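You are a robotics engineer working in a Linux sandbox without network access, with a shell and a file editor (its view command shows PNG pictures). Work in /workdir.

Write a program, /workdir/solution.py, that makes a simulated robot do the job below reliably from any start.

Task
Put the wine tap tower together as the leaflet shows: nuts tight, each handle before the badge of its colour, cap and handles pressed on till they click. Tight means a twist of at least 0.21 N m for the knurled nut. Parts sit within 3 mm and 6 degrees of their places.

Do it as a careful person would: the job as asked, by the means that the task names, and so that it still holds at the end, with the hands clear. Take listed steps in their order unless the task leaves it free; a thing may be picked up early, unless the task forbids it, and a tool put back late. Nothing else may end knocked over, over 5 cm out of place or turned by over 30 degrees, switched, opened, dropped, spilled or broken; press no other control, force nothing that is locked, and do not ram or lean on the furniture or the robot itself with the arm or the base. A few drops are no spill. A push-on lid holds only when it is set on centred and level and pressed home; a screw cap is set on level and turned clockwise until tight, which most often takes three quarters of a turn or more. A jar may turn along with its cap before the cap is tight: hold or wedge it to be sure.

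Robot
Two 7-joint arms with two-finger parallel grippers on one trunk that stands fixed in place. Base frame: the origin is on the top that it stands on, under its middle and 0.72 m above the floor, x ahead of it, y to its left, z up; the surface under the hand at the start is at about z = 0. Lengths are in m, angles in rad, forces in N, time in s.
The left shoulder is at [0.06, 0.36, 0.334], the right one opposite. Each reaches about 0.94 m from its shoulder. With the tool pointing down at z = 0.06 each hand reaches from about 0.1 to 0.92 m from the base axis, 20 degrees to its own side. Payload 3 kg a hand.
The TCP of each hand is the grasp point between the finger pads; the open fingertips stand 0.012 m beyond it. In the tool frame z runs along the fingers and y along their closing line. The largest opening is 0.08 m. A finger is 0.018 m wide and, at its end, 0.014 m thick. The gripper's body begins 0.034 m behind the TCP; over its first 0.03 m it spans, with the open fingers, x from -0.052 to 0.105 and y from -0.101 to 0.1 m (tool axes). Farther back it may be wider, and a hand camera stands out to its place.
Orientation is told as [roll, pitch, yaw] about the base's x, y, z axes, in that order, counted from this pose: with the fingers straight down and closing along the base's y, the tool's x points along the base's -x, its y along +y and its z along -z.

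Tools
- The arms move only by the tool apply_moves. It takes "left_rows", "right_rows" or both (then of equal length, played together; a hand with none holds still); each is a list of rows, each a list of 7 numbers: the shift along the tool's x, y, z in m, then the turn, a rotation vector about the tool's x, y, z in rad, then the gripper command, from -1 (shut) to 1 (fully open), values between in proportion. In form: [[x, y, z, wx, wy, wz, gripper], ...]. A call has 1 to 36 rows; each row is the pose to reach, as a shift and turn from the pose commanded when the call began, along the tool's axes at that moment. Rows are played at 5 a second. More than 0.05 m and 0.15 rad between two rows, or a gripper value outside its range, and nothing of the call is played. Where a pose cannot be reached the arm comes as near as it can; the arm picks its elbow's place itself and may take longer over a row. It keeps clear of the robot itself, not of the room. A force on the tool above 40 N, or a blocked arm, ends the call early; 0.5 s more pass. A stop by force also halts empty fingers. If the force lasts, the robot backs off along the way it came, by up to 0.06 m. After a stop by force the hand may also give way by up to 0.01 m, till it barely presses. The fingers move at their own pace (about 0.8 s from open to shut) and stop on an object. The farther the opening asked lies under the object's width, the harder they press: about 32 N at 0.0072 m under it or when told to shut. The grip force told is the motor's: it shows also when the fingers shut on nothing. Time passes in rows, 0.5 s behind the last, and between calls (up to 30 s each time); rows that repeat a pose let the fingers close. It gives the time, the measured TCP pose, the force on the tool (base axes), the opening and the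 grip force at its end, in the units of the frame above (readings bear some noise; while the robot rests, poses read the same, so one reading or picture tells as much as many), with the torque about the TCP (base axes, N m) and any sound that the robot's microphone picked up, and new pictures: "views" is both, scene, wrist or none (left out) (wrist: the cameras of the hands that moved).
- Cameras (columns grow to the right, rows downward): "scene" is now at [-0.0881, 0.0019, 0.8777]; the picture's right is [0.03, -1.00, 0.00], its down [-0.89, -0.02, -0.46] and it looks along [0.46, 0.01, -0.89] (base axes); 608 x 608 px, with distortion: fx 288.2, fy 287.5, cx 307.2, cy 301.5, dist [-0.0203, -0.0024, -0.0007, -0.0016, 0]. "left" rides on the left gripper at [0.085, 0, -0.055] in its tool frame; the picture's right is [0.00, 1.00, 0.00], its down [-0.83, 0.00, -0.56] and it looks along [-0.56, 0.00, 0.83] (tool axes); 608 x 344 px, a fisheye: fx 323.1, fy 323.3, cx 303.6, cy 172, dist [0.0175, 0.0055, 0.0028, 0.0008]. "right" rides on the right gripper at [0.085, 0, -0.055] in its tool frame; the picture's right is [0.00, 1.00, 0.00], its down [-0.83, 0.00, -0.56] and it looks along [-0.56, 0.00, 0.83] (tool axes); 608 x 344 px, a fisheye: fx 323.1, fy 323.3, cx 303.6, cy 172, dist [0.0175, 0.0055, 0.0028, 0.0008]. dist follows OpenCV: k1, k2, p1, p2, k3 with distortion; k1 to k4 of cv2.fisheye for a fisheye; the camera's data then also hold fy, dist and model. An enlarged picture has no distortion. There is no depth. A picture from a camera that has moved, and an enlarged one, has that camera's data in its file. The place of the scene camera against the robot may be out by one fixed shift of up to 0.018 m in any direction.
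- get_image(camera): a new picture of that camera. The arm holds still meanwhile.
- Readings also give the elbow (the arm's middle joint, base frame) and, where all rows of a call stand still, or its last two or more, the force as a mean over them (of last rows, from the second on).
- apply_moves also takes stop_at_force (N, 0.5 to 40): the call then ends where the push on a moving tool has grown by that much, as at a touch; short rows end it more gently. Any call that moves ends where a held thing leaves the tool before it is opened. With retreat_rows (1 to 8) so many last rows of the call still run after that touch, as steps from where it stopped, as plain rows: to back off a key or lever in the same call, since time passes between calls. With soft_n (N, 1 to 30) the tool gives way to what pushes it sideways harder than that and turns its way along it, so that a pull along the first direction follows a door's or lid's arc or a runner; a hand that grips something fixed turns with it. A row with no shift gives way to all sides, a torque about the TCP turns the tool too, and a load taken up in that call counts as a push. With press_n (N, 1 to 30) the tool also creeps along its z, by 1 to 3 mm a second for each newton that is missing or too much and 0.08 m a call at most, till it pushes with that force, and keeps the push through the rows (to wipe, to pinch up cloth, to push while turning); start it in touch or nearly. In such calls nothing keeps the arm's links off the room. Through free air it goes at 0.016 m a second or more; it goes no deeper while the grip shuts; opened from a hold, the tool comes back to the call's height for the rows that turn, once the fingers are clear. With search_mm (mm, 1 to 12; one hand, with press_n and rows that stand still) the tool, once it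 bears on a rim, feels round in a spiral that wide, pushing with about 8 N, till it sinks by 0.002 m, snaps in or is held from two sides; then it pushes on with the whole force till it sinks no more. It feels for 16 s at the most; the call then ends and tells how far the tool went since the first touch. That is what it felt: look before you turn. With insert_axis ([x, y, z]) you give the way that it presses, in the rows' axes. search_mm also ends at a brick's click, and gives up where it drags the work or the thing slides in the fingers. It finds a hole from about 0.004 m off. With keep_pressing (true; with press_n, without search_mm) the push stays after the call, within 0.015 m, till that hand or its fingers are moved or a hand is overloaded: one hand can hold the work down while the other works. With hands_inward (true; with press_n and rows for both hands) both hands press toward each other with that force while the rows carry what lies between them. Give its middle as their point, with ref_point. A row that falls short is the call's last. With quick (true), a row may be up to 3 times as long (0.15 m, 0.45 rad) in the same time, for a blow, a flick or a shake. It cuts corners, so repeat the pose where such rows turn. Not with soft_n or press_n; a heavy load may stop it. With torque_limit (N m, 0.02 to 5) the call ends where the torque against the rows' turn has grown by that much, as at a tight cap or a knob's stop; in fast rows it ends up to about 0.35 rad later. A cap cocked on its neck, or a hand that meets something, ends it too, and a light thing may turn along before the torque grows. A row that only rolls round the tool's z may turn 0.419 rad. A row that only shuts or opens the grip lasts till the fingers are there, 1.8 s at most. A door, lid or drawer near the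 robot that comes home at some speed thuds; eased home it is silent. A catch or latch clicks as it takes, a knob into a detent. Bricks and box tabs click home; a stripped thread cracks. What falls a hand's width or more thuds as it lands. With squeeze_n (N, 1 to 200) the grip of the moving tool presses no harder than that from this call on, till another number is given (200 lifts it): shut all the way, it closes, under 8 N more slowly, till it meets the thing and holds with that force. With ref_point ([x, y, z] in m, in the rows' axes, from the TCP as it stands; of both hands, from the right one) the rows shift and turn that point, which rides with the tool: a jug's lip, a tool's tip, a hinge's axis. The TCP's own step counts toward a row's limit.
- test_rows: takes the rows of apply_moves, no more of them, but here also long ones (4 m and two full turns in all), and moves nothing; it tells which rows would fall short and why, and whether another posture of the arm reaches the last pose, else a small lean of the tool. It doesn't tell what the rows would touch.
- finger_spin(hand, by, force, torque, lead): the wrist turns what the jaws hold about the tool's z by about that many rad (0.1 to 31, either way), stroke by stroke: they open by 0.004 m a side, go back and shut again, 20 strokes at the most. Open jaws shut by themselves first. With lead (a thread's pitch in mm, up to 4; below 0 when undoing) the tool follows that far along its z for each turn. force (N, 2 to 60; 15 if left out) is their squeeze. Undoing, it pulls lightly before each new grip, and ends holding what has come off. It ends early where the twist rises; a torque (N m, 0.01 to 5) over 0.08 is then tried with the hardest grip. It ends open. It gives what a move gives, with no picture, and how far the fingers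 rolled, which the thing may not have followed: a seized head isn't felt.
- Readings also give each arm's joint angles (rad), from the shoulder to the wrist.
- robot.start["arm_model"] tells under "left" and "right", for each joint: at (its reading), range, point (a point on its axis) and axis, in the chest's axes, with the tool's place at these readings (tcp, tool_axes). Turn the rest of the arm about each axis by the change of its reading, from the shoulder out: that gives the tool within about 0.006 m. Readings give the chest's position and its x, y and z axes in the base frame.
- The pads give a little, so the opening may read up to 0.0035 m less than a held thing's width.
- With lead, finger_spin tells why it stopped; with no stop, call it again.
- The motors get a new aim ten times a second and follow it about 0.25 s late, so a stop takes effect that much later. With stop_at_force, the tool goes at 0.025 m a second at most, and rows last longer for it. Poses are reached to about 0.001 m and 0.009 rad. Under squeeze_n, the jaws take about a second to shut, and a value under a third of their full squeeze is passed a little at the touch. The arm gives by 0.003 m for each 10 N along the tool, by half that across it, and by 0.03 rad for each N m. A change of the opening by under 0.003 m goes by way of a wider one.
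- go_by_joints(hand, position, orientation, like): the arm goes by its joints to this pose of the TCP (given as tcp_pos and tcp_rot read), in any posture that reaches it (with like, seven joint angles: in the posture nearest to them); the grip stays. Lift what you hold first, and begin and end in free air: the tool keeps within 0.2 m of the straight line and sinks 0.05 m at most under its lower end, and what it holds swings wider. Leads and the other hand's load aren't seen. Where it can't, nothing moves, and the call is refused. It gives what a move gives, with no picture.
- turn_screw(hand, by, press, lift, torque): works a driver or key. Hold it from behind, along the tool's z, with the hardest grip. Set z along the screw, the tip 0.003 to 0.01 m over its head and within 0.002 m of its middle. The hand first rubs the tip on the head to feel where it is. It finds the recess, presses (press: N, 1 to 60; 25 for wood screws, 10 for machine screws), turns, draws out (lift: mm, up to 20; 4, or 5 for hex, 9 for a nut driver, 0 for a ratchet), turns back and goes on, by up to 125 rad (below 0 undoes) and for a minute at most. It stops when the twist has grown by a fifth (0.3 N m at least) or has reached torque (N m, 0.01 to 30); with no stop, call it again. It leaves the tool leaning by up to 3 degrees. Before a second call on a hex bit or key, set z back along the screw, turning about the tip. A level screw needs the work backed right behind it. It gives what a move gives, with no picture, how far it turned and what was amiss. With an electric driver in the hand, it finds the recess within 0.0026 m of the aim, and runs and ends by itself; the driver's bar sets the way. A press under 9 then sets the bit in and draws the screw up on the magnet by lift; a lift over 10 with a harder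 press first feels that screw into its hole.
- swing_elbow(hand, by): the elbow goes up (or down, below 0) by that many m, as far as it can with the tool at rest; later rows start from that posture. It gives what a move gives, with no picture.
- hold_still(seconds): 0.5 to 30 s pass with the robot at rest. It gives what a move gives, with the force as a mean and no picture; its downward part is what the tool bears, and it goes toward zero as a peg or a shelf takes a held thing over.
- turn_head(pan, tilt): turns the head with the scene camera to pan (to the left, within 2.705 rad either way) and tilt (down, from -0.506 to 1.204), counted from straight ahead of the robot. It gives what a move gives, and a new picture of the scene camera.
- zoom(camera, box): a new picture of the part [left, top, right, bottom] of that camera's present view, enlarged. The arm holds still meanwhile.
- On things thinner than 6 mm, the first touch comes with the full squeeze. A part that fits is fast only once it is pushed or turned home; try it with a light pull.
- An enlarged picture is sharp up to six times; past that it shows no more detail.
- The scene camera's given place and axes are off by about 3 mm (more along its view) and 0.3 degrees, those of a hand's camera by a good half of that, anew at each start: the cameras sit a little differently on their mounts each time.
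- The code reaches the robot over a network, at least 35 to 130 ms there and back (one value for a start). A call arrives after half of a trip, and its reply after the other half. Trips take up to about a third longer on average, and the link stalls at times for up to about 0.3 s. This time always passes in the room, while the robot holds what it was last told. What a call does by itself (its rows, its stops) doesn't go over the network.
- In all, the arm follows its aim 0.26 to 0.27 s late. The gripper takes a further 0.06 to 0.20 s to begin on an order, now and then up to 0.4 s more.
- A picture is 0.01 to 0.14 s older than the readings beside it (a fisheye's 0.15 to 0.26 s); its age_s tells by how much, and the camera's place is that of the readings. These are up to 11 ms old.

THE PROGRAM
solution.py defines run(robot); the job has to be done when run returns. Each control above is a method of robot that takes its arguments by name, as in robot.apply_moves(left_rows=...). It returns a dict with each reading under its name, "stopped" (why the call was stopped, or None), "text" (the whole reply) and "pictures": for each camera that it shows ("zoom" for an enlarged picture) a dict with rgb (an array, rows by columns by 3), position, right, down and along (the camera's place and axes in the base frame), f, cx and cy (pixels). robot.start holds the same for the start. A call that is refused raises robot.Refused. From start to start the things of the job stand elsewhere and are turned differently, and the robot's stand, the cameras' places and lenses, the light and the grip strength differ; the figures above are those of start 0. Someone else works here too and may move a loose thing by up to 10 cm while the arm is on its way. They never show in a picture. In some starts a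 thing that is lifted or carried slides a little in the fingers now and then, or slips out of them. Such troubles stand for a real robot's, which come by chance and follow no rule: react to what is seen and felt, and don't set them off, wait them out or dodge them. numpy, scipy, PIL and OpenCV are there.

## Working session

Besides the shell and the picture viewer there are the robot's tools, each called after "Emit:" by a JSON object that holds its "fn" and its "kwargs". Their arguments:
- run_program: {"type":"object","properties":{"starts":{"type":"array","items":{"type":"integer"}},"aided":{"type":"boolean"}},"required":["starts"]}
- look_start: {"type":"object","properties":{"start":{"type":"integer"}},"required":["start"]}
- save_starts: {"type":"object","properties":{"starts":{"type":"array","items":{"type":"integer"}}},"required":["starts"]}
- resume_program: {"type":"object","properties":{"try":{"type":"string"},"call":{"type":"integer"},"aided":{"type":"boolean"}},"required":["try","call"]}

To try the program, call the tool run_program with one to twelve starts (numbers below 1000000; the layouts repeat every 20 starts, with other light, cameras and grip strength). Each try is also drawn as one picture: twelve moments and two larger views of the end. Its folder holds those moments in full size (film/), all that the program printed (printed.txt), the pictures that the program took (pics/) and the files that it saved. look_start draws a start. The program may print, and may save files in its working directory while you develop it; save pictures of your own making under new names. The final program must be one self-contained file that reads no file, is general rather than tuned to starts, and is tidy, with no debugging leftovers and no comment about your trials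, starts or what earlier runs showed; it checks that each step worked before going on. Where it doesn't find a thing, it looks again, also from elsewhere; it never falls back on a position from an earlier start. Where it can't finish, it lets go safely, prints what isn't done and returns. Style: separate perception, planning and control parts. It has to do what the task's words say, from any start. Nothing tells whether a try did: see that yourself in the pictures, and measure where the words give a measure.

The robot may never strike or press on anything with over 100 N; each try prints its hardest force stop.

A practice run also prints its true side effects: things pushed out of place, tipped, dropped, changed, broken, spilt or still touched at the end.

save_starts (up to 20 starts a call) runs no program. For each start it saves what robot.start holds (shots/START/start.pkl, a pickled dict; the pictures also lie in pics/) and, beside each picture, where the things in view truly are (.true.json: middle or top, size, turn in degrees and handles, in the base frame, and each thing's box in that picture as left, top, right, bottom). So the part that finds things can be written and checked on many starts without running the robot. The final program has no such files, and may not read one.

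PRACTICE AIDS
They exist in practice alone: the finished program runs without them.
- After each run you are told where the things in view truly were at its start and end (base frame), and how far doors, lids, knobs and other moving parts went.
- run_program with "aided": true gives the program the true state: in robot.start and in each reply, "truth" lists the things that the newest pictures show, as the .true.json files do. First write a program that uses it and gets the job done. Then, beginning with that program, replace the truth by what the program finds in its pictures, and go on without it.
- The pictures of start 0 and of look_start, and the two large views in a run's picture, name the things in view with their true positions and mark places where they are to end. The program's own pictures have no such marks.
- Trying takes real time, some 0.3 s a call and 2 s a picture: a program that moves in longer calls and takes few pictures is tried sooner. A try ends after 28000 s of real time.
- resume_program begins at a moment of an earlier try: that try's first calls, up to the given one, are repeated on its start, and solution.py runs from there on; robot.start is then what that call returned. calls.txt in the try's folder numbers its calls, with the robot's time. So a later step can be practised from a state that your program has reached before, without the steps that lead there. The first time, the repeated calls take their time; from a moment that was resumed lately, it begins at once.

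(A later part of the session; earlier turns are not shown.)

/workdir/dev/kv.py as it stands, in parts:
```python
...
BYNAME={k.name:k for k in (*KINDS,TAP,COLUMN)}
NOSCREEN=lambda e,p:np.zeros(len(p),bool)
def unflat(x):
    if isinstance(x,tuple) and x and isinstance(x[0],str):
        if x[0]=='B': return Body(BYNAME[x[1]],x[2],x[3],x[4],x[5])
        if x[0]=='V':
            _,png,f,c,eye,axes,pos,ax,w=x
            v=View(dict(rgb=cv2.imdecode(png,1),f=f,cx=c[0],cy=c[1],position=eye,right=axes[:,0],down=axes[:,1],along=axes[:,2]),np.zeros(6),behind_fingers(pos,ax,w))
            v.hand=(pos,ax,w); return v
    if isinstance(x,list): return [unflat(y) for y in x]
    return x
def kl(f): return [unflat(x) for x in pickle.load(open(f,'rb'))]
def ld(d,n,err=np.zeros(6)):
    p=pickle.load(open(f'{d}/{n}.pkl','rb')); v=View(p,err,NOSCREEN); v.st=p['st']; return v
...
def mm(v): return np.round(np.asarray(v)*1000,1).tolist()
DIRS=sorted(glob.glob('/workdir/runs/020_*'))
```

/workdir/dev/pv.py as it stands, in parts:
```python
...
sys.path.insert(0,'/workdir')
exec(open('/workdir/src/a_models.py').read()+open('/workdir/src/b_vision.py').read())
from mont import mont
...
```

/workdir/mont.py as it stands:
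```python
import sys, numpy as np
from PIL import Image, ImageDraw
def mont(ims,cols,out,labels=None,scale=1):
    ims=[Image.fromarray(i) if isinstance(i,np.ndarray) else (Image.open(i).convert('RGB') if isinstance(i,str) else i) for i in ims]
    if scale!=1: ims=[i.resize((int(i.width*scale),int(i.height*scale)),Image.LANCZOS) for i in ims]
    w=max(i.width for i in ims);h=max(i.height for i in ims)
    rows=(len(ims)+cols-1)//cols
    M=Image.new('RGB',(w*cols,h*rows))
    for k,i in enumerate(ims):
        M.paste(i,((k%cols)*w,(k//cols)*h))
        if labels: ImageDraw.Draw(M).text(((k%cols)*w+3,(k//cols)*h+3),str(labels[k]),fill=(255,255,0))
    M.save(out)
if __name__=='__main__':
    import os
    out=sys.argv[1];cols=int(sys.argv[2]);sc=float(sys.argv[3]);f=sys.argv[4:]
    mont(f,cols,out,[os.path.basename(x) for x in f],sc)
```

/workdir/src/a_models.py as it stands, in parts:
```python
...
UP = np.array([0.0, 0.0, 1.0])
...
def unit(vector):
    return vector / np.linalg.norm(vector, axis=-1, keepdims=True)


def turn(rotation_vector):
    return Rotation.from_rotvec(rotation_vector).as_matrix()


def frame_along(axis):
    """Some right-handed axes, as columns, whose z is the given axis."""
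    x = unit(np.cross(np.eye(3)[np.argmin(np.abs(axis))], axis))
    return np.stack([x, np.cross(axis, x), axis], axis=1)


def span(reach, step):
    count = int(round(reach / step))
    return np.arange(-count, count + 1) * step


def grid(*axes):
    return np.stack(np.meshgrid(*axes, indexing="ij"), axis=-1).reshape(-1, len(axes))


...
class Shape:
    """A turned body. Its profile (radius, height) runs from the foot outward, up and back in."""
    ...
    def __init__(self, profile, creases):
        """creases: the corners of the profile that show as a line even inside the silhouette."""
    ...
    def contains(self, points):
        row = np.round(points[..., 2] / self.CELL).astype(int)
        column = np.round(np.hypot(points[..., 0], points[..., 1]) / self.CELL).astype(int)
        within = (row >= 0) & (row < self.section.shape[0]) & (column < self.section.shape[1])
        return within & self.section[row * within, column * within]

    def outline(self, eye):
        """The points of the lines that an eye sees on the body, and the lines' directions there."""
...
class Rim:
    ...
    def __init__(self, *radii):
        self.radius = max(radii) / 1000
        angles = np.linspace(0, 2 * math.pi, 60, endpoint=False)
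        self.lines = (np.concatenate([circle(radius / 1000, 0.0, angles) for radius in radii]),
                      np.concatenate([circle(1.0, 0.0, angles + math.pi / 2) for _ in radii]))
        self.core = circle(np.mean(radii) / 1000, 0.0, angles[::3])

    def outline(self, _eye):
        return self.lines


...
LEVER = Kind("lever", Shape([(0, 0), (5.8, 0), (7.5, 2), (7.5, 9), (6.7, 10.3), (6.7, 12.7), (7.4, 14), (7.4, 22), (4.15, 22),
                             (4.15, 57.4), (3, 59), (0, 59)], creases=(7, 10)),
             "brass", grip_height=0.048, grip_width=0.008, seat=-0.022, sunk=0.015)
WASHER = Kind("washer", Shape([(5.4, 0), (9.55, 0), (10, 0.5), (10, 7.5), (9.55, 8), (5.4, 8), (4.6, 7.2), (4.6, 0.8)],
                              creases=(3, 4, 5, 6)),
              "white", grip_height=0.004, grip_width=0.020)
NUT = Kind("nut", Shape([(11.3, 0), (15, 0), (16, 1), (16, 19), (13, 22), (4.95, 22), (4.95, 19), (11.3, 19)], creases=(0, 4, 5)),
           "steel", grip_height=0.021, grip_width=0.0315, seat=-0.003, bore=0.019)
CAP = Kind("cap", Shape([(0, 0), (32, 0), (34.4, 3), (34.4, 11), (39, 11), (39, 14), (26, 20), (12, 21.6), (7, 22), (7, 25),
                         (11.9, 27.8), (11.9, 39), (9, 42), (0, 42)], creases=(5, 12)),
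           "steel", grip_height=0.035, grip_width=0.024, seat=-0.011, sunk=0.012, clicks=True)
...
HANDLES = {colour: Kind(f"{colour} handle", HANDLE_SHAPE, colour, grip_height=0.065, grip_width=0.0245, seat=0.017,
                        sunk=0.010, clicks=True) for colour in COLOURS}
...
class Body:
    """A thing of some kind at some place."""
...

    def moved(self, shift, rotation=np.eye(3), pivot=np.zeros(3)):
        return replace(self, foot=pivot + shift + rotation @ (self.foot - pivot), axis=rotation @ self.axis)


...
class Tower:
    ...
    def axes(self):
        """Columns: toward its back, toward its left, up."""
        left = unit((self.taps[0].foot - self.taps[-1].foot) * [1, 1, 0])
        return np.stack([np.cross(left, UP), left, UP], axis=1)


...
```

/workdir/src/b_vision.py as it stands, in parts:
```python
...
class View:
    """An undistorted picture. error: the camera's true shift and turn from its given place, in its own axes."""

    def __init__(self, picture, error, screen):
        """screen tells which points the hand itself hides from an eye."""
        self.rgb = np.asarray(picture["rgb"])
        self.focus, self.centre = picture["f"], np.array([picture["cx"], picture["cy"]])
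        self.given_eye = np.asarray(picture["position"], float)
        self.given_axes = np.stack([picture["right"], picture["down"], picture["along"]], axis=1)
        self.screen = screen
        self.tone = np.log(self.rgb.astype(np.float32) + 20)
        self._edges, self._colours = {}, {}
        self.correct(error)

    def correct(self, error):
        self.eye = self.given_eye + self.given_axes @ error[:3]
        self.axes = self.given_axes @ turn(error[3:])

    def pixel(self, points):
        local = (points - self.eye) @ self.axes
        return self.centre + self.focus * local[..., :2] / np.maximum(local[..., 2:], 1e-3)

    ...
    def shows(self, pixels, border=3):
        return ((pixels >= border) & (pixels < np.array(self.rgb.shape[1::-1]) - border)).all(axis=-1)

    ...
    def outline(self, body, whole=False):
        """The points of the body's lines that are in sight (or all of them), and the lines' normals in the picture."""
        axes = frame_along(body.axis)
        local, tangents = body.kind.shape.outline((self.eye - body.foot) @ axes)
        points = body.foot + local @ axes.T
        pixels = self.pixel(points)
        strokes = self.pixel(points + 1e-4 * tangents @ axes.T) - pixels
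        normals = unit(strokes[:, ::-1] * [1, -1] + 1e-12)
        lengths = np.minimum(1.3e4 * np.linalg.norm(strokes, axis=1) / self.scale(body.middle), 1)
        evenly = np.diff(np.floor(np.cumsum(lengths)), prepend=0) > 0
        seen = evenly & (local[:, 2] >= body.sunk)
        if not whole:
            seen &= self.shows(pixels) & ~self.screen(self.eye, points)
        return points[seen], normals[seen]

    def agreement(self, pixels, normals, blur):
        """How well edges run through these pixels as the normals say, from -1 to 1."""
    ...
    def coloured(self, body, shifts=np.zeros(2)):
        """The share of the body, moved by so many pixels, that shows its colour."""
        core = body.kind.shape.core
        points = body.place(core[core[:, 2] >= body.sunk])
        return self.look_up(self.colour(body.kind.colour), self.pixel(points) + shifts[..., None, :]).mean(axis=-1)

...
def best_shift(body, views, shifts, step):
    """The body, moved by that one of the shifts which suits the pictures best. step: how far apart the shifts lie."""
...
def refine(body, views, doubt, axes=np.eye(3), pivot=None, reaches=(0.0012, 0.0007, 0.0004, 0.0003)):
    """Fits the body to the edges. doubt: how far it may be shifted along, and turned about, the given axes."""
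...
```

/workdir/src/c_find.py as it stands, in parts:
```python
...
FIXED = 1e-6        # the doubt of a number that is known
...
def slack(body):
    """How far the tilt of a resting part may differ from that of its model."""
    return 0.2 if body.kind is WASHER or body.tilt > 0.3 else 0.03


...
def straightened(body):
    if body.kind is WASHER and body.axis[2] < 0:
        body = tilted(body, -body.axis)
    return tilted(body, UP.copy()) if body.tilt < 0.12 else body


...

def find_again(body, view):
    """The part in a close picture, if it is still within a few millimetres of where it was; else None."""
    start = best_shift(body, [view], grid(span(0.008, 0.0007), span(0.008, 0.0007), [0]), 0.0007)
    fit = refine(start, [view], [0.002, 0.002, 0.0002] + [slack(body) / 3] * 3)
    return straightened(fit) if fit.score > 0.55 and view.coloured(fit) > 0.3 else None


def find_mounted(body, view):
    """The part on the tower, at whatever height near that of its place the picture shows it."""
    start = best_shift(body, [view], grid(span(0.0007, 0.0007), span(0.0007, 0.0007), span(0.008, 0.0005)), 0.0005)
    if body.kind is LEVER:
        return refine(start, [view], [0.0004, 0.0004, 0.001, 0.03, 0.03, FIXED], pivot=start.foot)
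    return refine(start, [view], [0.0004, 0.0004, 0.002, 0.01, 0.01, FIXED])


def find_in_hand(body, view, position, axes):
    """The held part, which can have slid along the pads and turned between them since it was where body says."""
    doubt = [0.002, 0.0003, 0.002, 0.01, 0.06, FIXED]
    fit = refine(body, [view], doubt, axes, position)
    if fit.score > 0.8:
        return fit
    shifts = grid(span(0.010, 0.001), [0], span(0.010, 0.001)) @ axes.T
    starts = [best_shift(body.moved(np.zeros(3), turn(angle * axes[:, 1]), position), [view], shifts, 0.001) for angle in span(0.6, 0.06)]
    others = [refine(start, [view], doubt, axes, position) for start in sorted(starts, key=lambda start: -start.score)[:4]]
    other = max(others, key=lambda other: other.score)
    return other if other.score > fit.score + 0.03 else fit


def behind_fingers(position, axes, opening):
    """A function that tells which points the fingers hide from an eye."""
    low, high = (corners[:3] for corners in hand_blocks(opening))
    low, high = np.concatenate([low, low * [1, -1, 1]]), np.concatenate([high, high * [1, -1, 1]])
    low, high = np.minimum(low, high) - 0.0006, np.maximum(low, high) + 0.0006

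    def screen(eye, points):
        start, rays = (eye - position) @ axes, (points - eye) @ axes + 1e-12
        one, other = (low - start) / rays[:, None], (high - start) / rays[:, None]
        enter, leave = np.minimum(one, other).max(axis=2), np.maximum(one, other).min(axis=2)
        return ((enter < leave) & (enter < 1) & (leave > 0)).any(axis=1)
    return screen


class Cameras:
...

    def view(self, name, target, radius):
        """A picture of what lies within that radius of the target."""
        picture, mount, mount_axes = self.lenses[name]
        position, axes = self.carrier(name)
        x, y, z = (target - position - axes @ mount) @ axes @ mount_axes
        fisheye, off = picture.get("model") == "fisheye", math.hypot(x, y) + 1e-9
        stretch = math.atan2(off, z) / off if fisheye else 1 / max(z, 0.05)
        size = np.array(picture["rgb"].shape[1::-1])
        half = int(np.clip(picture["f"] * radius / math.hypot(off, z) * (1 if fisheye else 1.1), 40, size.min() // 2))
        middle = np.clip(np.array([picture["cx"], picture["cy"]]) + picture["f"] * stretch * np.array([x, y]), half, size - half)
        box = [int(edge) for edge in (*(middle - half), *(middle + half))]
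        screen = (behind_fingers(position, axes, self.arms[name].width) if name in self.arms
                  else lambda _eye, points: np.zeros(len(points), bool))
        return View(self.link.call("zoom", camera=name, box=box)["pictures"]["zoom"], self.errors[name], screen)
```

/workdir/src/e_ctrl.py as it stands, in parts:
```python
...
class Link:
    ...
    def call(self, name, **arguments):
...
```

View /tmp/m.png

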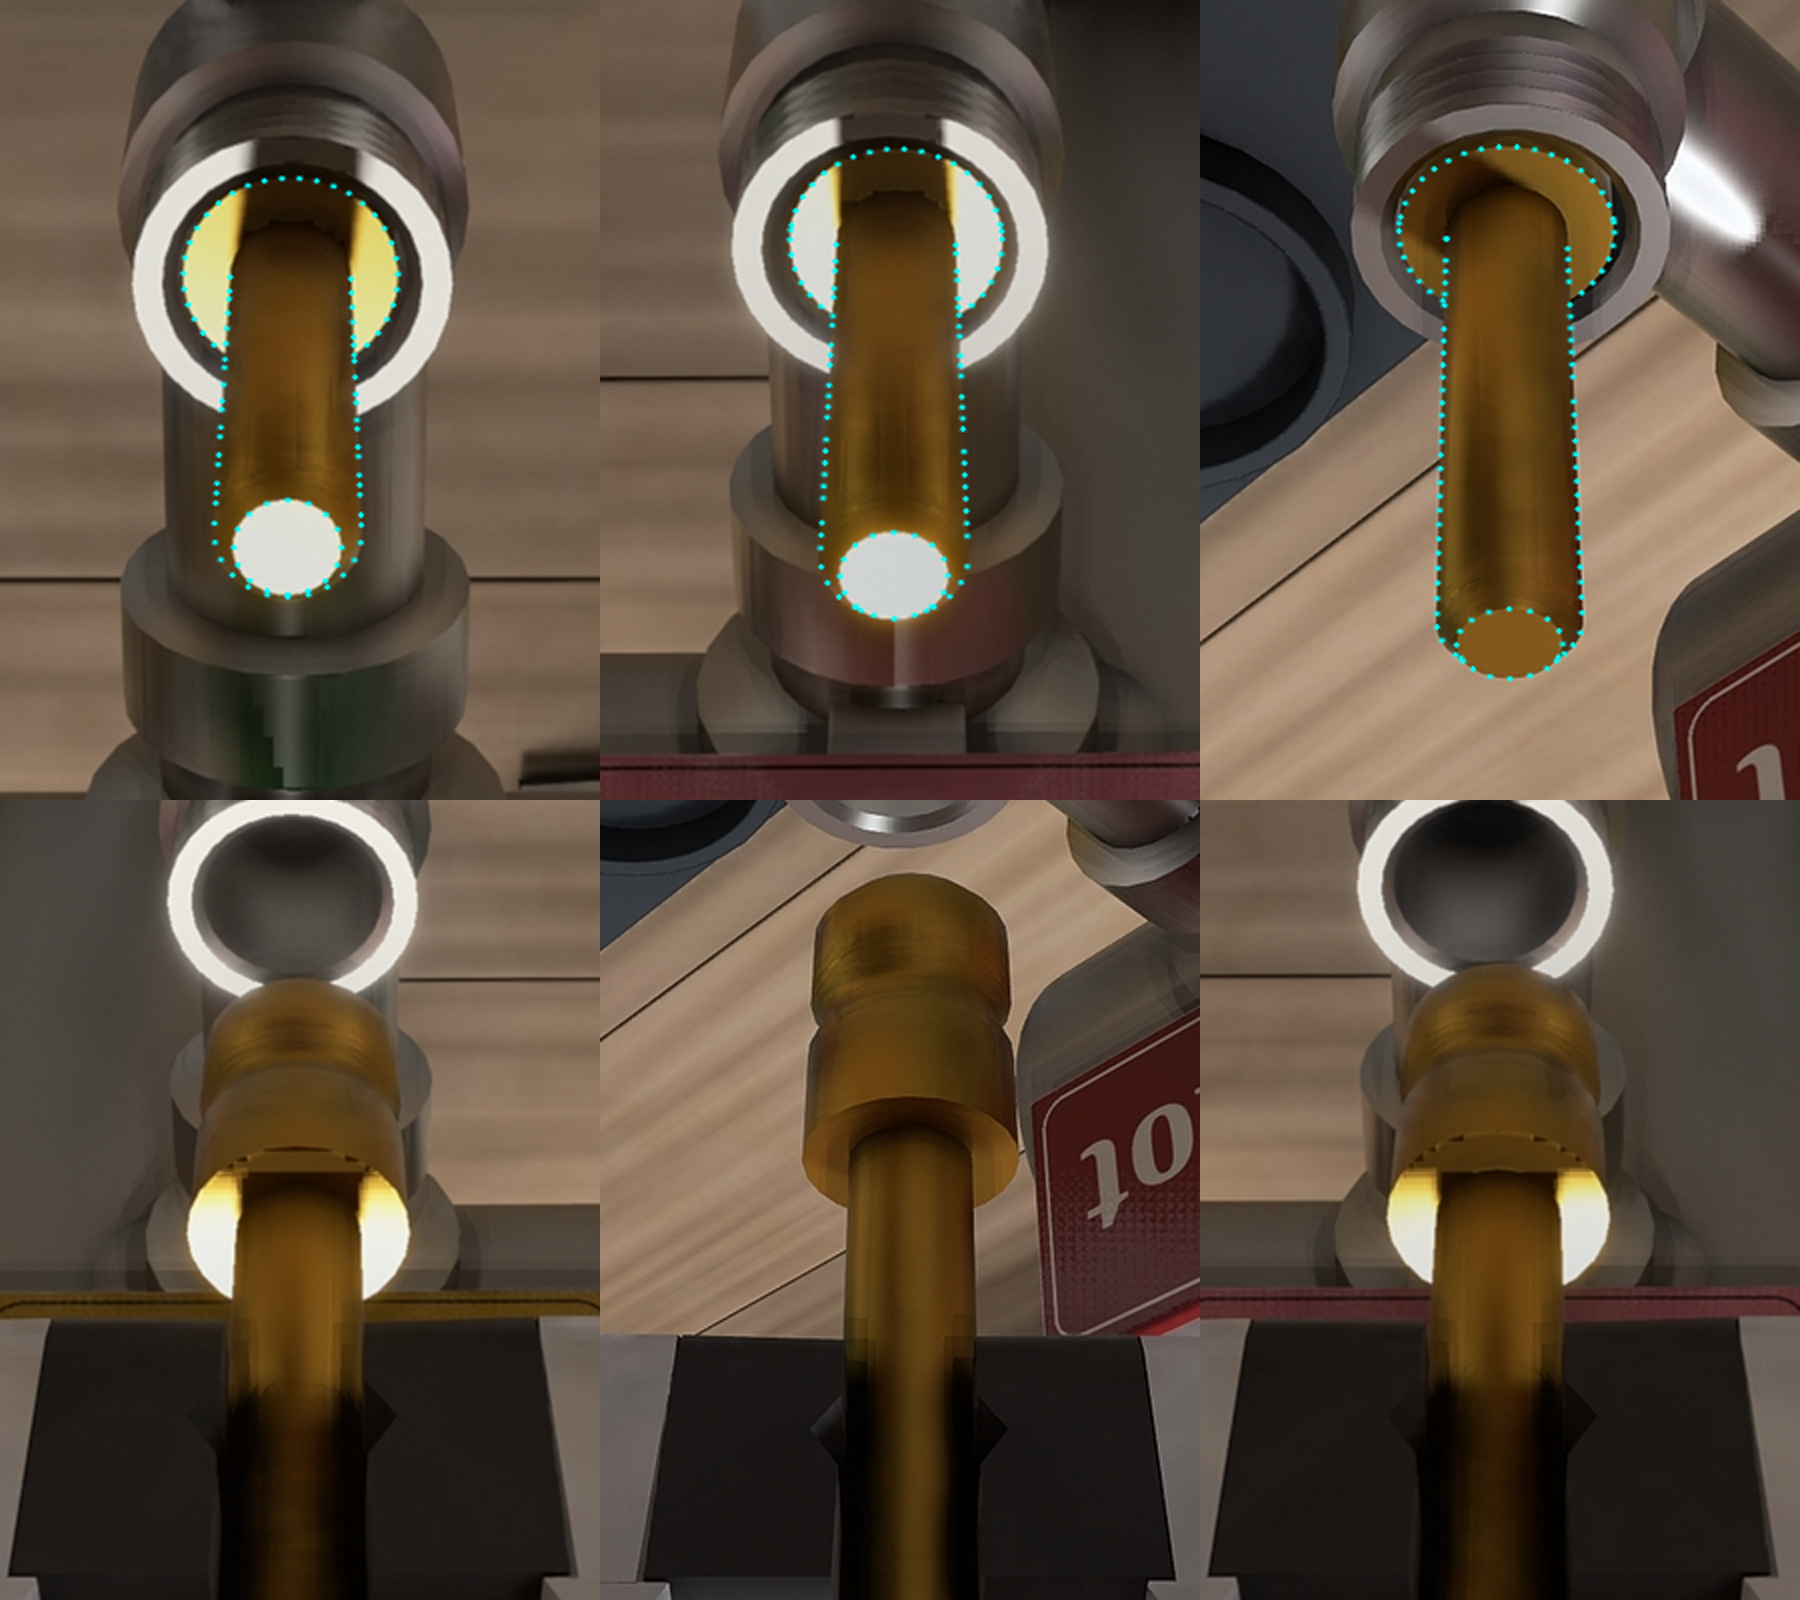

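```bash
cd /workdir && python3 - <<'E'
s=open('src/a_models.py').read()
s=s.replace('''    def moved(self, shift,''','''    def hides(self, eye, points):
        steps = np.arange(0.0005, 0.07, 0.001)[:, None]
        return self.kind.shape.contains((points[:, None] + unit(eye - points)[:, None] * steps - self.foot) @ frame_along(self.axis)).any(axis=1)

    def moved(self, shift,''')
open('src/a_models.py','w').write(s)

s=open('src/b_vision.py').read()
s=s.replace('''    def __init__(self, picture, error, screen):
        """screen tells which points the hand itself hides from an eye."""''','''    def __init__(self, picture, error, screens):
        """Each of the screens tells which points some known thing hides from an eye."""''')
s=s.replace("self.screen = screen\n","self.screens = screens\n")
s=s.replace('''            seen &= self.shows(pixels) & ~self.screen(self.eye, points)
''','''            seen &= self.shows(pixels)
            for screen in self.screens:
                seen &= ~screen(self.eye, points)
''')
open('src/b_vision.py','w').write(s)

s=open('src/c_find.py').read()
old=s[s.index("def find_in_hand("):s.index("def behind_fingers(")]
new='''def find_in_hand(body, view, position, axes):
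    """The held part, which can have slid along the pads and turned between them since it was where body says."""
    expected = len(view.outline(body)[0])

    def merit(fit):
        evidence = fit.score * min(1.0, len(view.outline(fit)[0]) / (0.9 * expected + 1))
        return (evidence + 0.2 * view.coloured(fit) - 0.3 * math.acos(min(1.0, fit.axis @ body.axis))
                - 2 * np.linalg.norm(fit.middle - body.middle))

    def fitted(start):
        return refine(start, [view], [0.001, 0.0003, 0.002, 0.01, 0.04, FIXED], axes, position)

    aside = np.cross(UP, axes[:, 1])
    slides = np.arange(-0.024, 0.010, 0.001)[:, None] * UP
    starts = [best_shift(body.moved(slide.mean(axis=0)), [view], slide - slide.mean(axis=0), 0.001) for slide in np.array_split(slides, 4)]
    shifts = (slides[:, None] + span(0.005, 0.001)[:, None] * aside).reshape(-1, 3)
    turned = [best_shift(body.moved(np.zeros(3), turn(angle * axes[:, 1]), position), [view], shifts, 0.001) for angle in span(0.6, 0.06)]
    return max(map(fitted, [body, *starts, *sorted(turned, key=merit)[-3:]]), key=merit)


'''
s=s.replace(old,new)
s=s.replace('''    def view(self, name, target, radius):
        """A picture of what lies within that radius of the target."""''','''    def view(self, name, target, radius, known=()):
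        """A picture of what lies within that radius of the target. known: bodies that may hide some of it."""''')
s=s.replace('''        screen = (behind_fingers(position, axes, self.arms[name].width) if name in self.arms
                  else lambda _eye, points: np.zeros(len(points), bool))
        return View(self.link.call("zoom", camera=name, box=box)["pictures"]["zoom"], self.errors[name], screen)''','''        screens = [body.hides for body in known]
        if name in self.arms:
            screens.append(behind_fingers(position, axes, self.arms[name].width))
        return View(self.link.call("zoom", camera=name, box=box)["pictures"]["zoom"], self.errors[name], screens)''')
open('src/c_find.py','w').write(s)
s=open('dev/kv.py').read()
s=s.replace("NOSCREEN=lambda e,p:np.zeros(len(p),bool)","NOSCREEN=[]").replace("behind_fingers(pos,ax,w))","[behind_fingers(pos,ax,w)])")
open('dev/kv.py','w').write(s)
E
cat > /tmp/t1.py <<'E'
exec(open('/workdir/dev/kv.py').read())
import sys
fs=sorted(glob.glob('/workdir/runs/025_start0/k*inhand.pkl'))
fs=fs[:13]+fs[13::4]
rng=np.random.default_rng(0)
for f in fs:
    b,v,r,tr=kl(f); pos,ax,w=v.hand
    c=[t for t in tr if b.kind.name in t['name']]
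    t=min(c,key=lambda t:np.linalg.norm(t['centre']-b.middle)) if c else dict(centre=r.middle,tilt=0)
    t0=time.time(); n=find_in_hand(b,v,pos,ax); dt=time.time()-t0
    out=f"{f[-15:-11]} {b.kind.name} err {mm(n.middle-t['centre'])} tilt {math.degrees(n.tilt):.0f}/{t['tilt']} sc {n.score:.2f} {dt:.1f}s |"
    for dz,an in ((.008,0),(.016,0),(.003,.25),(0,-.3)):
        p=n.moved(dz*UP,turn(an*ax[:,1]),pos); m=find_in_hand(p,v,pos,ax)
        out+=f" {np.linalg.norm(m.foot-n.foot)*1000:.1f}/{math.degrees(math.acos(min(1,m.axis@n.axis))):.0f}"
    print(out)
E
python3 /tmp/t1.py
```

```text
0111 cap err [0.0, 0.0, 0.0] tilt 1/0 sc 0.68 4.5s | 0.0/0 0.0/0 0.0/0 0.0/0
0149 lever err [2.4, -0.2, -3.3] tilt 1/0 sc 0.65 1.3s | 2.0/1 0.7/0 8.4/10 0.8/0
0155 lever err [-1.0, 0.4, 2.5] tilt 9/8 sc 0.61 2.3s | 2.5/3 1.8/1 3.2/1 12.8/10
0160 lever err [0.4, 0.4, 0.8] tilt 0/2 sc 0.67 1.3s | 1.2/1 0.0/0 1.9/1 0.8/0
0193 washer err [-1.6, 0.6, 0.2] tilt 0/0 sc 0.60 1.7s | 0.0/0 0.0/0 4.9/20 0.4/0
0197 washer err [-1.9, 0.5, -0.9] tilt 30/30 sc 0.80 1.2s | 0.6/0 0.6/0 0.3/0 0.7/0
0238 nut err [0.4, 0.4, -0.6] tilt 1/0 sc 0.88 1.1s | 0.0/0 0.2/0 0.1/0 0.1/0
0337 lever err [0.7, 0.3, -0.5] tilt 1/0 sc 0.69 1.0s | 0.8/1 0.8/1 1.0/2 2.1/3
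0364 lever err [2.0, 0.6, -0.9] tilt 1/0 sc 0.65 0.9s | 2.0/1 1.0/0 2.5/2 3.2/3
0397 lever err [-1.1, 1.1, 0.1] tilt 2/0 sc 0.88 1.2s | 0.1/0 0.1/0 0.2/0 0.7/2
0430 washer err [-1.6, 0.2, 0.4] tilt 9/9 sc 0.74 1.0s | 0.2/0 0.2/0 0.2/0 0.1/0
0433 washer err [-1.5, 0.2, 0.2] tilt 1/2 sc 0.76 0.8s | 0.1/0 0.1/0 0.6/0 0.1/0
0461 washer err [-1.1, 0.4, 2.5] tilt 0/0 sc 0.65 1.0s | 0.1/0 0.1/0 0.3/0 9.1/25
0473 washer err [-0.6, 0.1, 0.7] tilt 3/1 sc 0.67 1.2s | 0.3/0 1.6/3 1.7/3 4.5/18
0554 washer err [0.0, 1.1, 2.0] tilt 1/0 sc 0.67 1.0s | 0.0/0 0.1/0 0.2/0 7.4/17
0625 washer err [-0.8, 1.2, 2.2] tilt 0/0 sc 0.71 1.0s | 0.0/0 0.2/0 0.7/1 5.5/17
0734 washer err [-0.8, 0.2, 1.8] tilt 1/0 sc 0.65 1.1s | 0.1/0 0.1/0 0.0/0 7.4/17
```

```bash
cd /workdir && python3 - <<'E'
s=open('src/c_find.py').read()
old=s[s.index("def find_in_hand("):s.index("def behind_fingers(")]
new='''def find_in_hand(body, view, position, axes):
    """The held part. Most likely it has kept its place or slid down, but it can also have turned between the pads."""
    expected = len(view.outline(body)[0])
    level = np.stack([np.cross(axes[:, 1], UP), axes[:, 1], UP], axis=1)

    def merit(fit):
        evidence = fit.score * min(1.0, len(view.outline(fit)[0]) / (0.9 * expected + 1))
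        return (evidence + 0.2 * view.coloured(fit) - 0.15 * math.acos(min(1.0, fit.axis @ body.axis))
                - 2 * np.linalg.norm(fit.middle - body.middle))

    def best(starts, doubt):
        return max((refine(start, [view], doubt, level, position, (0.0006, 0.0004, 0.0003)) for start in starts), key=merit)

    slides = np.arange(-0.024, 0.012, 0.0005)[:, None] * UP
    starts = [best_shift(body.moved(some.mean(axis=0)), [view], some - some.mean(axis=0), 0.0005) for some in np.array_split(slides, 7)]
    slid = best(sorted(starts, key=merit)[-3:], [0.00015, 0.0002, 0.002, 0.005, 0.005, FIXED])
    shifts = grid(span(0.006, 0.0008), [0], span(0.008, 0.0008)) @ level.T
    starts = [best_shift(slid.moved(np.zeros(3), turn(angle * axes[:, 1]), position), [view], shifts, 0.0008) for angle in span(0.6, 0.05)]
    turned = best([slid, *sorted(starts, key=merit)[-4:]], [0.001, 0.0003, 0.002, 0.01, 0.04, FIXED])
    return turned if merit(turned) > merit(slid) + 0.07 else slid


'''
s=s.replace(old,new)
open('src/c_find.py','w').write(s)
E
sed -i 's/    out=f"{f\[-15/    ims.append(draw(v,[n]))\n&/; s/^rng=.*/ims=[]/' /tmp/t1.py; echo "sheet([ims[i] for i in (4,10,12,13,14,15,1,8)],4,scale=.75)" >> /tmp/t1.py; python3 /tmp/t1.py
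```

```text
0111 cap err [-0.0, 0.0, 0.1] tilt 0/0 sc 0.67 2.5s | 0.0/0 0.0/0 0.1/0 17.1/17
0149 lever err [-0.1, -0.1, -0.5] tilt 0/0 sc 0.62 0.8s | 0.0/0 0.0/0 4.1/1 9.6/14
0155 lever err [2.0, 0.4, -0.4] tilt 9/8 sc 0.64 0.8s | 0.2/0 0.2/0 0.9/1 23.2/17
0160 lever err [-0.4, 0.4, 2.0] tilt 0/2 sc 0.65 0.9s | 0.1/0 0.1/0 2.0/2 11.8/1
0193 washer err [-1.8, 0.6, 0.3] tilt 0/0 sc 0.63 0.7s | 0.0/0 6.8/28 5.9/30 0.6/1
0197 washer err [-0.9, 0.5, -0.9] tilt 31/30 sc 0.82 0.7s | 0.1/0 0.1/0 0.4/0 1.1/1
0238 nut err [1.0, 0.4, -0.7] tilt 1/0 sc 0.85 0.8s | 0.1/0 0.1/0 0.6/0 0.7/0
0337 lever err [1.0, 0.3, -0.2] tilt 0/0 sc 0.73 0.8s | 0.3/0 0.3/0 2.2/2 6.3/2
0364 lever err [-0.9, 0.8, 1.2] tilt 0/0 sc 0.60 0.9s | 0.0/0 0.0/0 2.2/0 24.8/17
0397 lever err [-0.5, 0.4, -0.5] tilt 0/0 sc 0.87 0.8s | 0.0/0 0.0/0 0.8/2 8.7/7
0430 washer err [-1.3, 0.3, 0.1] tilt 9/9 sc 0.74 0.7s | 0.1/0 0.1/0 0.2/0 0.2/0
0433 washer err [-0.4, 0.9, -1.4] tilt 0/2 sc 0.72 0.7s | 0.2/0 0.2/0 2.4/2 2.1/1
0461 washer err [-1.0, 0.1, 1.8] tilt 0/0 sc 0.66 0.9s | 0.4/0 0.4/0 0.8/0 6.8/17
0473 washer err [-0.9, 0.7, 1.9] tilt 0/1 sc 0.67 0.7s | 0.3/0 0.3/0 0.3/0 6.8/17
0554 washer err [0.2, 0.8, 1.3] tilt 0/0 sc 0.66 1.0s | 0.6/0 0.6/0 1.1/1 7.4/17
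0625 washer err [-0.5, 0.4, 0.3] tilt 0/0 sc 0.67 0.8s | 0.7/0 0.5/0 2.4/0 3.6/17
0734 washer err [-0.8, 0.2, 1.8] tilt 1/0 sc 0.66 0.6s | 0.1/0 0.1/0 0.0/0 6.7/17
```

View /tmp/m.png

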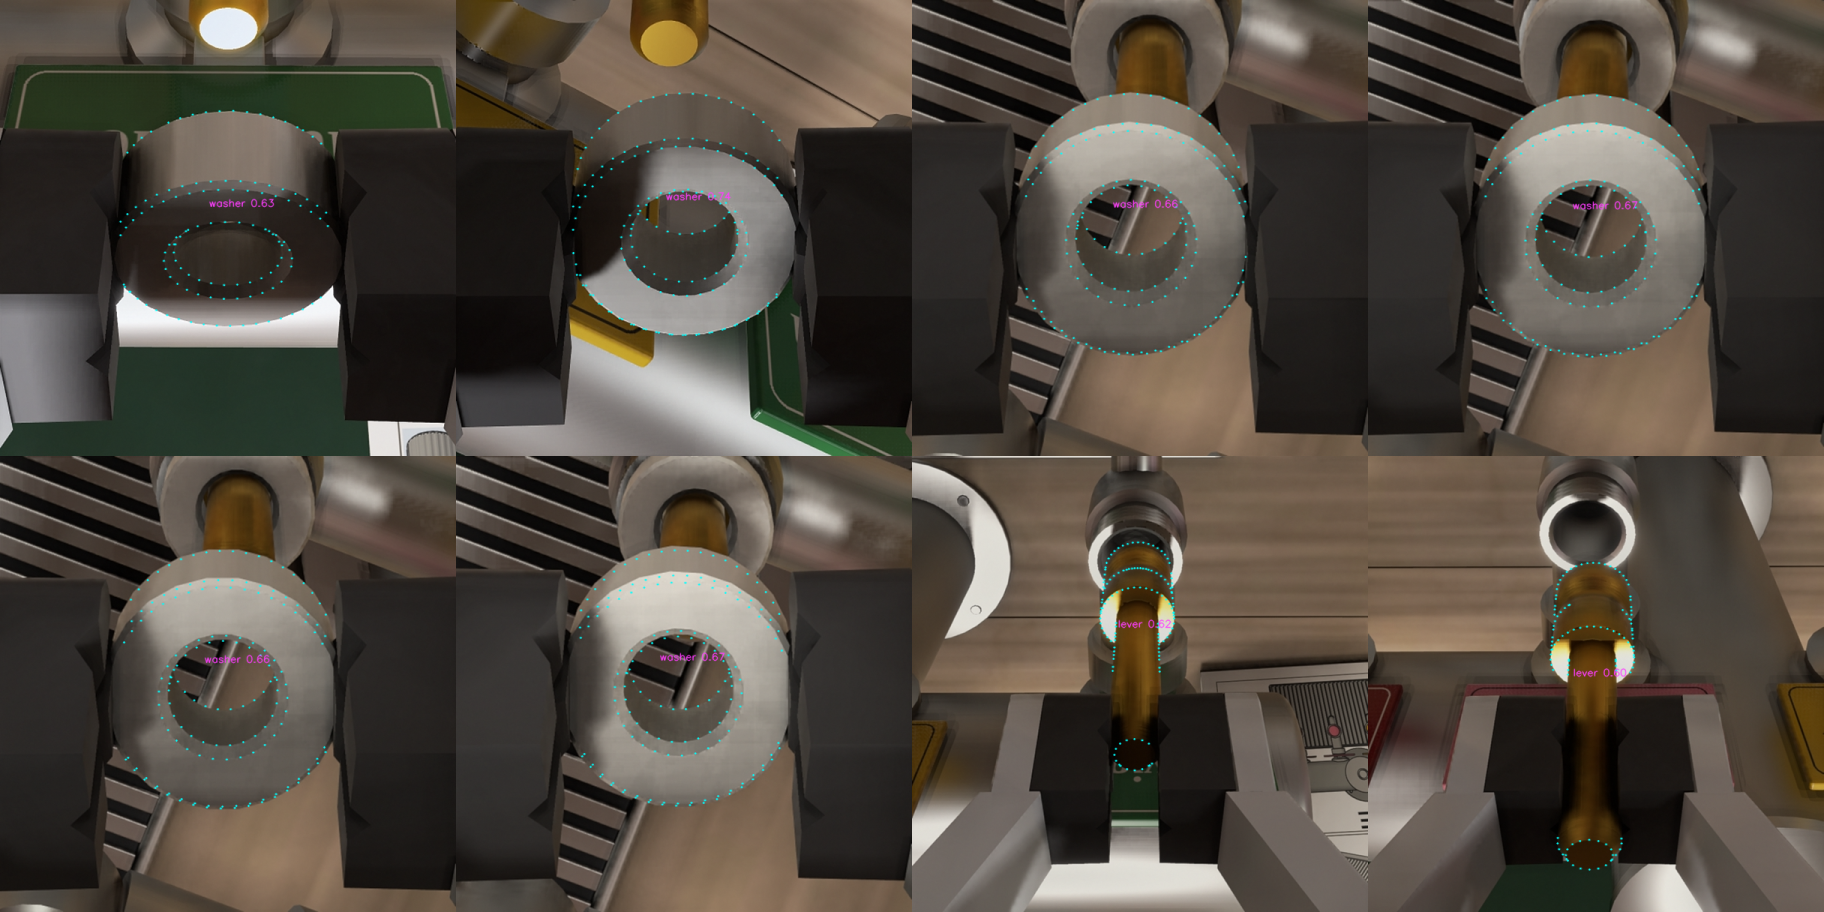

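```bash
cd /workdir && cat > /tmp/t2.py <<'E'
exec(open('/workdir/dev/kv.py').read())
E=pickle.load(open('/tmp/E.pkl','rb'))
def again2(body,view):
    sight=unit(view.eye-body.middle)
    start = best_shift(body, [view], grid(span(0.008, 0.0007), span(0.008, 0.0007), [0]), 0.0007)
    fits=[refine(start.moved(d*sight), [view], [0.002]*3 + [slack(body) / 3] * 3,reaches=(.0008,.0005,.0003,.0003)) for d in (-.002,0,.002)]
    return max(fits,key=lambda f:f.score)
for f in sorted(glob.glob('/workdir/runs/025_start0/k*again.pkl')):
    b,v,r,tr=kl(f)
    c=[t for t in tr if b.kind.name in t['name']]
    t=min(c,key=lambda t:np.linalg.norm(t['centre']-b.middle)) if c else dict(centre=np.array([.402,-.25,.029]),tilt=0)
    n=again2(b,v); o=find_again(b,v)
    print(f[-14:-10],b.kind.name,'old',mm(o.middle-t['centre']),f'{o.score:.2f}','new',mm(n.middle-t['centre']),f'{math.degrees(n.tilt):.1f} {n.score:.2f}')
for d in DIRS:
    T=pickle.load(open(d+'/truth.pkl','rb')); out={}
    for f in sorted(glob.glob(d+'/*_[01].pkl')):
        n=f.split('/')[-1][:-4]; k=n.rstrip('0123456789_')
        if k in('cap',): continue
        v=ld(d,n); hand='left' if v.eye[1]>0 else 'right'; v.correct(E[d,hand])
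        c=[t for t in T if k in t['name']]
        t=min(c,key=lambda t:np.linalg.norm(v.pixel(np.array(t['centre']))-304))
        kind=BYNAME[t['name']] if k=='handle' else BYNAME[k]
        if t.get('tilt',0)>5: continue
        b=Body(kind,np.array(t['centre'])-kind.shape.height/2*UP+[.001,0,.0015],sunk=kind.sunk)
        m=again2(b,v); out.setdefault(k,[]).append(f"{(m.middle-t['centre'])[2]*1000:.1f}/{math.degrees(m.tilt):.0f}/{m.score:.2f}")
    print(d[-7:],' | '.join(k+' '+' '.join(x) for k,x in out.items()))
E
python3 /tmp/t2.py
```

```text
0095 cap old [-0.5, 0.4, 1.6] 0.90 new [-0.5, 0.4, 1.8] 0.2 0.90
0129 lever old [0.2, 0.3, -0.9] 0.90 new [-0.5, 0.3, 0.4] 0.3 0.90
0178 washer old [-1.1, 0.6, 0.4] 0.91 new [-1.1, 0.6, 0.4] 0.5 0.91
0218 nut old [1.3, 0.6, -1.8] 0.73 new [-0.1, 0.4, -0.4] 0.4 0.80
0320 lever old [-0.3, 0.4, -0.5] 0.92 new [-0.7, 0.4, 0.2] 0.4 0.91
0351 lever old [-0.2, 0.4, -0.3] 0.91 new [-0.6, 0.4, 0.4] 0.4 0.91
0384 lever old [-0.6, 0.5, -1.1] 0.84 new [-0.6, 0.5, -1.1] 0.3 0.84
0414 washer old [-1.3, -0.8, 2.7] 0.80 new [-1.0, -0.2, 1.4] 4.8 0.81
0446 washer old [-0.9, 0.7, 1.2] 0.94 new [-1.4, 1.0, 2.7] 0.1 0.94
0514 washer old [-0.6, 0.6, 2.4] 0.96 new [-0.7, 0.7, 2.7] 0.0 0.96
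0587 washer old [-1.1, 0.7, 2.9] 0.96 new [-1.1, 0.7, 2.8] 0.1 0.97
0656 washer old [-0.4, 0.6, 1.9] 0.96 new [-0.6, 0.8, 2.6] 0.1 0.96
0718 washer old [-0.4, -0.2, 1.2] 0.96 new [-0.8, 0.1, 2.4] 0.1 0.96
start10 handle -0.4/0/0.80 0.5/0/0.87 | lever 1.0/0/0.93 0.7/0/0.93 | nut 0.4/0/0.91 0.2/0/0.90 0.2/0/0.88 0.1/0/0.87 | washer 2.8/0/0.97 2.2/0/0.97 2.9/0/0.97 2.1/0/0.96 2.9/0/0.98 2.6/0/0.96 2.7/0/0.98 2.5/0/0.95
start13 handle -0.4/0/0.80 -0.2/0/0.92 | lever 0.6/0/0.95 0.4/0/0.90 | nut -0.4/0/0.87 -0.3/0/0.86 -0.5/0/0.86 -0.5/0/0.85 | washer 2.8/0/0.97 2.4/0/0.97 3.2/0/0.97 2.3/0/0.95 2.6/0/0.95 2.4/0/0.93
_start2 handle -0.5/0/0.80 0.0/0/0.89 | lever 1.1/0/0.92 -0.1/0/0.89 | nut 0.5/0/0.88 -0.4/0/0.87 0.0/0/0.87 -0.3/0/0.88 | washer 2.5/0/0.96 2.1/0/0.96 2.5/0/0.96 2.3/0/0.95 2.0/0/0.98 1.8/0/0.96 2.7/0/0.96 2.5/0/0.92
start25 handle -0.7/0/0.78 0.1/0/0.87 | lever -0.5/0/0.93 -0.7/0/0.91 | nut -0.1/0/0.91 -0.4/0/0.91 -0.2/0/0.88 -0.5/0/0.87 | washer 2.6/0/0.97 2.1/0/0.96 2.0/0/0.97 1.9/0/0.95 2.6/0/0.92 2.0/0/0.87
start36 handle -1.4/0/0.79 -0.4/0/0.90 | lever -0.8/0/0.92 -0.7/0/0.96 | nut -0.6/0/0.89 -0.6/0/0.89 -0.1/0/0.89 -0.6/0/0.89 | washer 2.2/1/0.97 1.9/0/0.97 2.3/1/0.97 1.8/0/0.96 1.9/0/0.97 2.0/0/0.94
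start39 handle -1.3/0/0.78 -0.4/0/0.90 | lever 1.2/0/0.93 1.2/0/0.92 | nut -1.1/0/0.93 -0.8/0/0.91 -1.1/0/0.90 -0.8/0/0.88 | washer 3.6/0/0.97 3.0/0/0.96 3.5/0/0.98 3.6/0/0.96 3.7/0/0.96 3.5/0/0.92
```

```bash
cd /workdir && cat > /tmp/t3.py <<'E'
exec(open('/tmp/t2.py').read().split("for f in sorted(glob")[0])
S=[]
for d in DIRS:
    T=pickle.load(open(d+'/truth.pkl','rb'))
    for f in sorted(glob.glob(d+'/washer[01]_[01].pkl')):
        v=ld(d,f.split('/')[-1][:-4],E[d,'left'])
        t=min([t for t in T if 'washer' in t['name']],key=lambda t:np.linalg.norm(v.pixel(np.array(t['centre']))-304))
        if t.get('tilt',0)<5: S.append((v,np.array(t['centre'])))
for f in ('0178','0414','0446'):
    b,v,r,tr=kl(f'/workdir/runs/025_start0/k{f}_again.pkl'); S.append((v,np.array(min([t for t in tr if 'washer' in t['name']],key=lambda t:np.linalg.norm(t['centre']-b.middle))['centre'])))
for R,Rt,ri,rb in ((10,9.55,5.4,4.6),(10.15,9.7,5.4,4.6),(10.2,9.7,5.45,4.65),(10.25,9.75,5.5,4.7),(10.2,9.7,5.35,4.55)):
    sh=Shape([(ri,0),(Rt,0),(R,.5),(R,7.5),(Rt,8),(ri,8),(rb,7.2),(rb,.8)],(3,4,5,6)); K=replace(WASHER,shape=sh); o=[]
    for v,c in S:
        m=again2(Body(K,c-.004*UP),v); o.append([(m.middle-c)[2]*1000,m.score])
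    o=np.array(o); print(R,Rt,ri,rb,o[:-3].mean(0),o[:-3].std(0),o[-3:,0])
E
python3 /tmp/t3.py
```

```text
10 9.55 5.4 4.6 [2.3533 0.9637] [0.4032 0.0074] [0.4464 1.1798 2.6455]
10.15 9.7 5.4 4.6 [0.397  0.9638] [0.3986 0.0099] [-0.6172 -0.2948  1.1754]
10.2 9.7 5.45 4.65 [-0.3742  0.9591] [0.3714 0.0132] [-0.9943 -0.9084  0.5657]
10.25 9.75 5.5 4.7 [-1.2341  0.9574] [0.3854 0.013 ] [-1.4858 -1.4769 -0.2476]
10.2 9.7 5.35 4.55 [0.1872 0.9631] [0.4535 0.0106] [-0.9893 -0.4111  1.0673]
```

```bash
cd /workdir && python3 - <<'E'
s=open('src/a_models.py').read()
s=s.replace("[(5.4, 0), (9.55, 0), (10, 0.5), (10, 7.5), (9.55, 8), (5.4, 8), (4.6, 7.2), (4.6, 0.8)]","[(5.4, 0), (9.7, 0), (10.15, 0.5), (10.15, 7.5), (9.7, 8), (5.4, 8), (4.6, 7.2), (4.6, 0.8)]")
open('src/a_models.py','w').write(s)
s=open('src/c_find.py').read()
old=s[s.index("def find_again("):s.index("def find_in_hand(")]
new='''def find_again(body, view):
    """The part in a close picture, if it is still within a few millimetres of where it was; else None."""
    start = best_shift(body, [view], grid(span(0.008, 0.0007), span(0.008, 0.0007), [0]), 0.0007)
    fits = [refine(start.moved(nearer * unit(view.eye - body.middle)), [view], [0.002] * 3 + [slack(body) / 3] * 3,
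                   reaches=(0.0008, 0.0005, 0.0003, 0.0003)) for nearer in span(0.002, 0.002)]
    fit = max(fits, key=lambda fit: fit.score)
    return straightened(fit) if fit.score > 0.55 and view.coloured(fit) > 0.3 else None


def find_mounted(body, view):
    """The part on the tower, in its place or stuck above it."""
    shifts = grid(span(0.0007, 0.0007), span(0.0007, 0.0007), span(0.003, 0.0005))
    starts = [best_shift(body.moved(rise * UP), [view], shifts, 0.0005) for rise in np.arange(0, 0.045, 0.006)]
    if body.kind is LEVER:
        fits = [refine(start, [view], [0.0004, 0.0004, 0.001, 0.03, 0.03, FIXED], pivot=start.foot) for start in starts]
    else:
        fits = [refine(start, [view], [0.0004, 0.0004, 0.002, 0.01, 0.01, FIXED], reaches=(0.0006, 0.0004, 0.0003)) for start in starts]
    return max(fits, key=lambda fit: fit.score - 3 * abs(fit.foot[2] - body.foot[2]))


'''
s=s.replace(old,new)
s=s.replace('''def find_in_hand(body, view, position, axes):
    """The held part. Most likely it has kept its place or slid down, but it can also have turned between the pads."""''','''def find_in_hand(body, view, position, axes, bias):
    """The held part. It may have slid down or, which is less likely by the bias, have turned between the pads."""''')
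s=s.replace("merit(slid) + 0.07 else","merit(slid) + bias else")
open('src/c_find.py','w').write(s)
E
cat > /tmp/t4.py <<'E'
exec(open('/workdir/dev/kv.py').read())
lev={}
for f in sorted(glob.glob('/workdir/runs/025_start0/k*mounted.pkl')):
    b,v,r,tr=kl(f); key=round(b.foot[1]/.088-.07)
    out=f[-16:-12]+' '+b.kind.name
    if b.kind is CAP: continue
    if b.kind is LEVER: lev[key]=r
    base=v.screens
    for K in (LEVER,WASHER,NUT,HANDLES['green']):
        v.screens=base+([lev[key].hides] if K in (WASHER,NUT) else [])
        t0=time.time();n=find_mounted(Body(K,np.array([*b.foot[:2],.204+K.seat]),sunk=.021 if K is LEVER else 0),v)
        out+=f" | {K.name[:6]} {n.score:.2f} dz {1000*(n.foot[2]-.204-K.seat):.1f} c{v.coloured(n):.1f}"
    print(out,f'{time.time()-t0:.1f}')
E
python3 /tmp/t4.py
```

```text
0167 lever | lever 0.87 dz -0.5 c0.7 | washer 0.60 dz -2.7 c0.2 | nut 0.18 dz 8.6 c0.7 | green  0.19 dz 20.7 c0.3 0.5
0207 washer | lever 0.64 dz 3.1 c0.7 | washer 0.81 dz -0.8 c0.7 | nut 0.06 dz 0.9 c0.8 | green  0.28 dz -0.6 c0.0 0.2
0249 nut | lever 0.47 dz 1.0 c0.7 | washer 0.15 dz 9.1 c0.5 | nut 0.78 dz 0.2 c0.8 | green  0.29 dz 24.3 c0.2 0.3
0314 nut | lever 0.47 dz 0.8 c0.8 | washer 0.09 dz 1.1 c0.3 | nut 0.68 dz -3.5 c0.8 | green  0.05 dz 27.3 c0.2 0.5
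0345 lever | lever 0.84 dz 1.6 c0.7 | washer 0.55 dz -3.5 c0.4 | nut 0.18 dz 20.7 c0.7 | green  0.32 dz 38.9 c0.0 0.5
0373 lever | lever 0.85 dz 0.7 c0.7 | washer 0.55 dz -3.3 c0.4 | nut 0.13 dz 13.8 c0.6 | green  0.61 dz 44.6 c0.0 0.6
0407 lever | lever 0.86 dz -0.8 c1.0 | washer 0.32 dz -3.0 c0.1 | nut 0.04 dz -0.3 c0.7 | green  0.38 dz 28.5 c0.0 0.4
0438 washer | lever 0.74 dz -1.5 c1.0 | washer 0.79 dz -0.8 c0.5 | nut 0.17 dz 8.1 c0.8 | green  0.23 dz -2.3 c0.0 0.4
```

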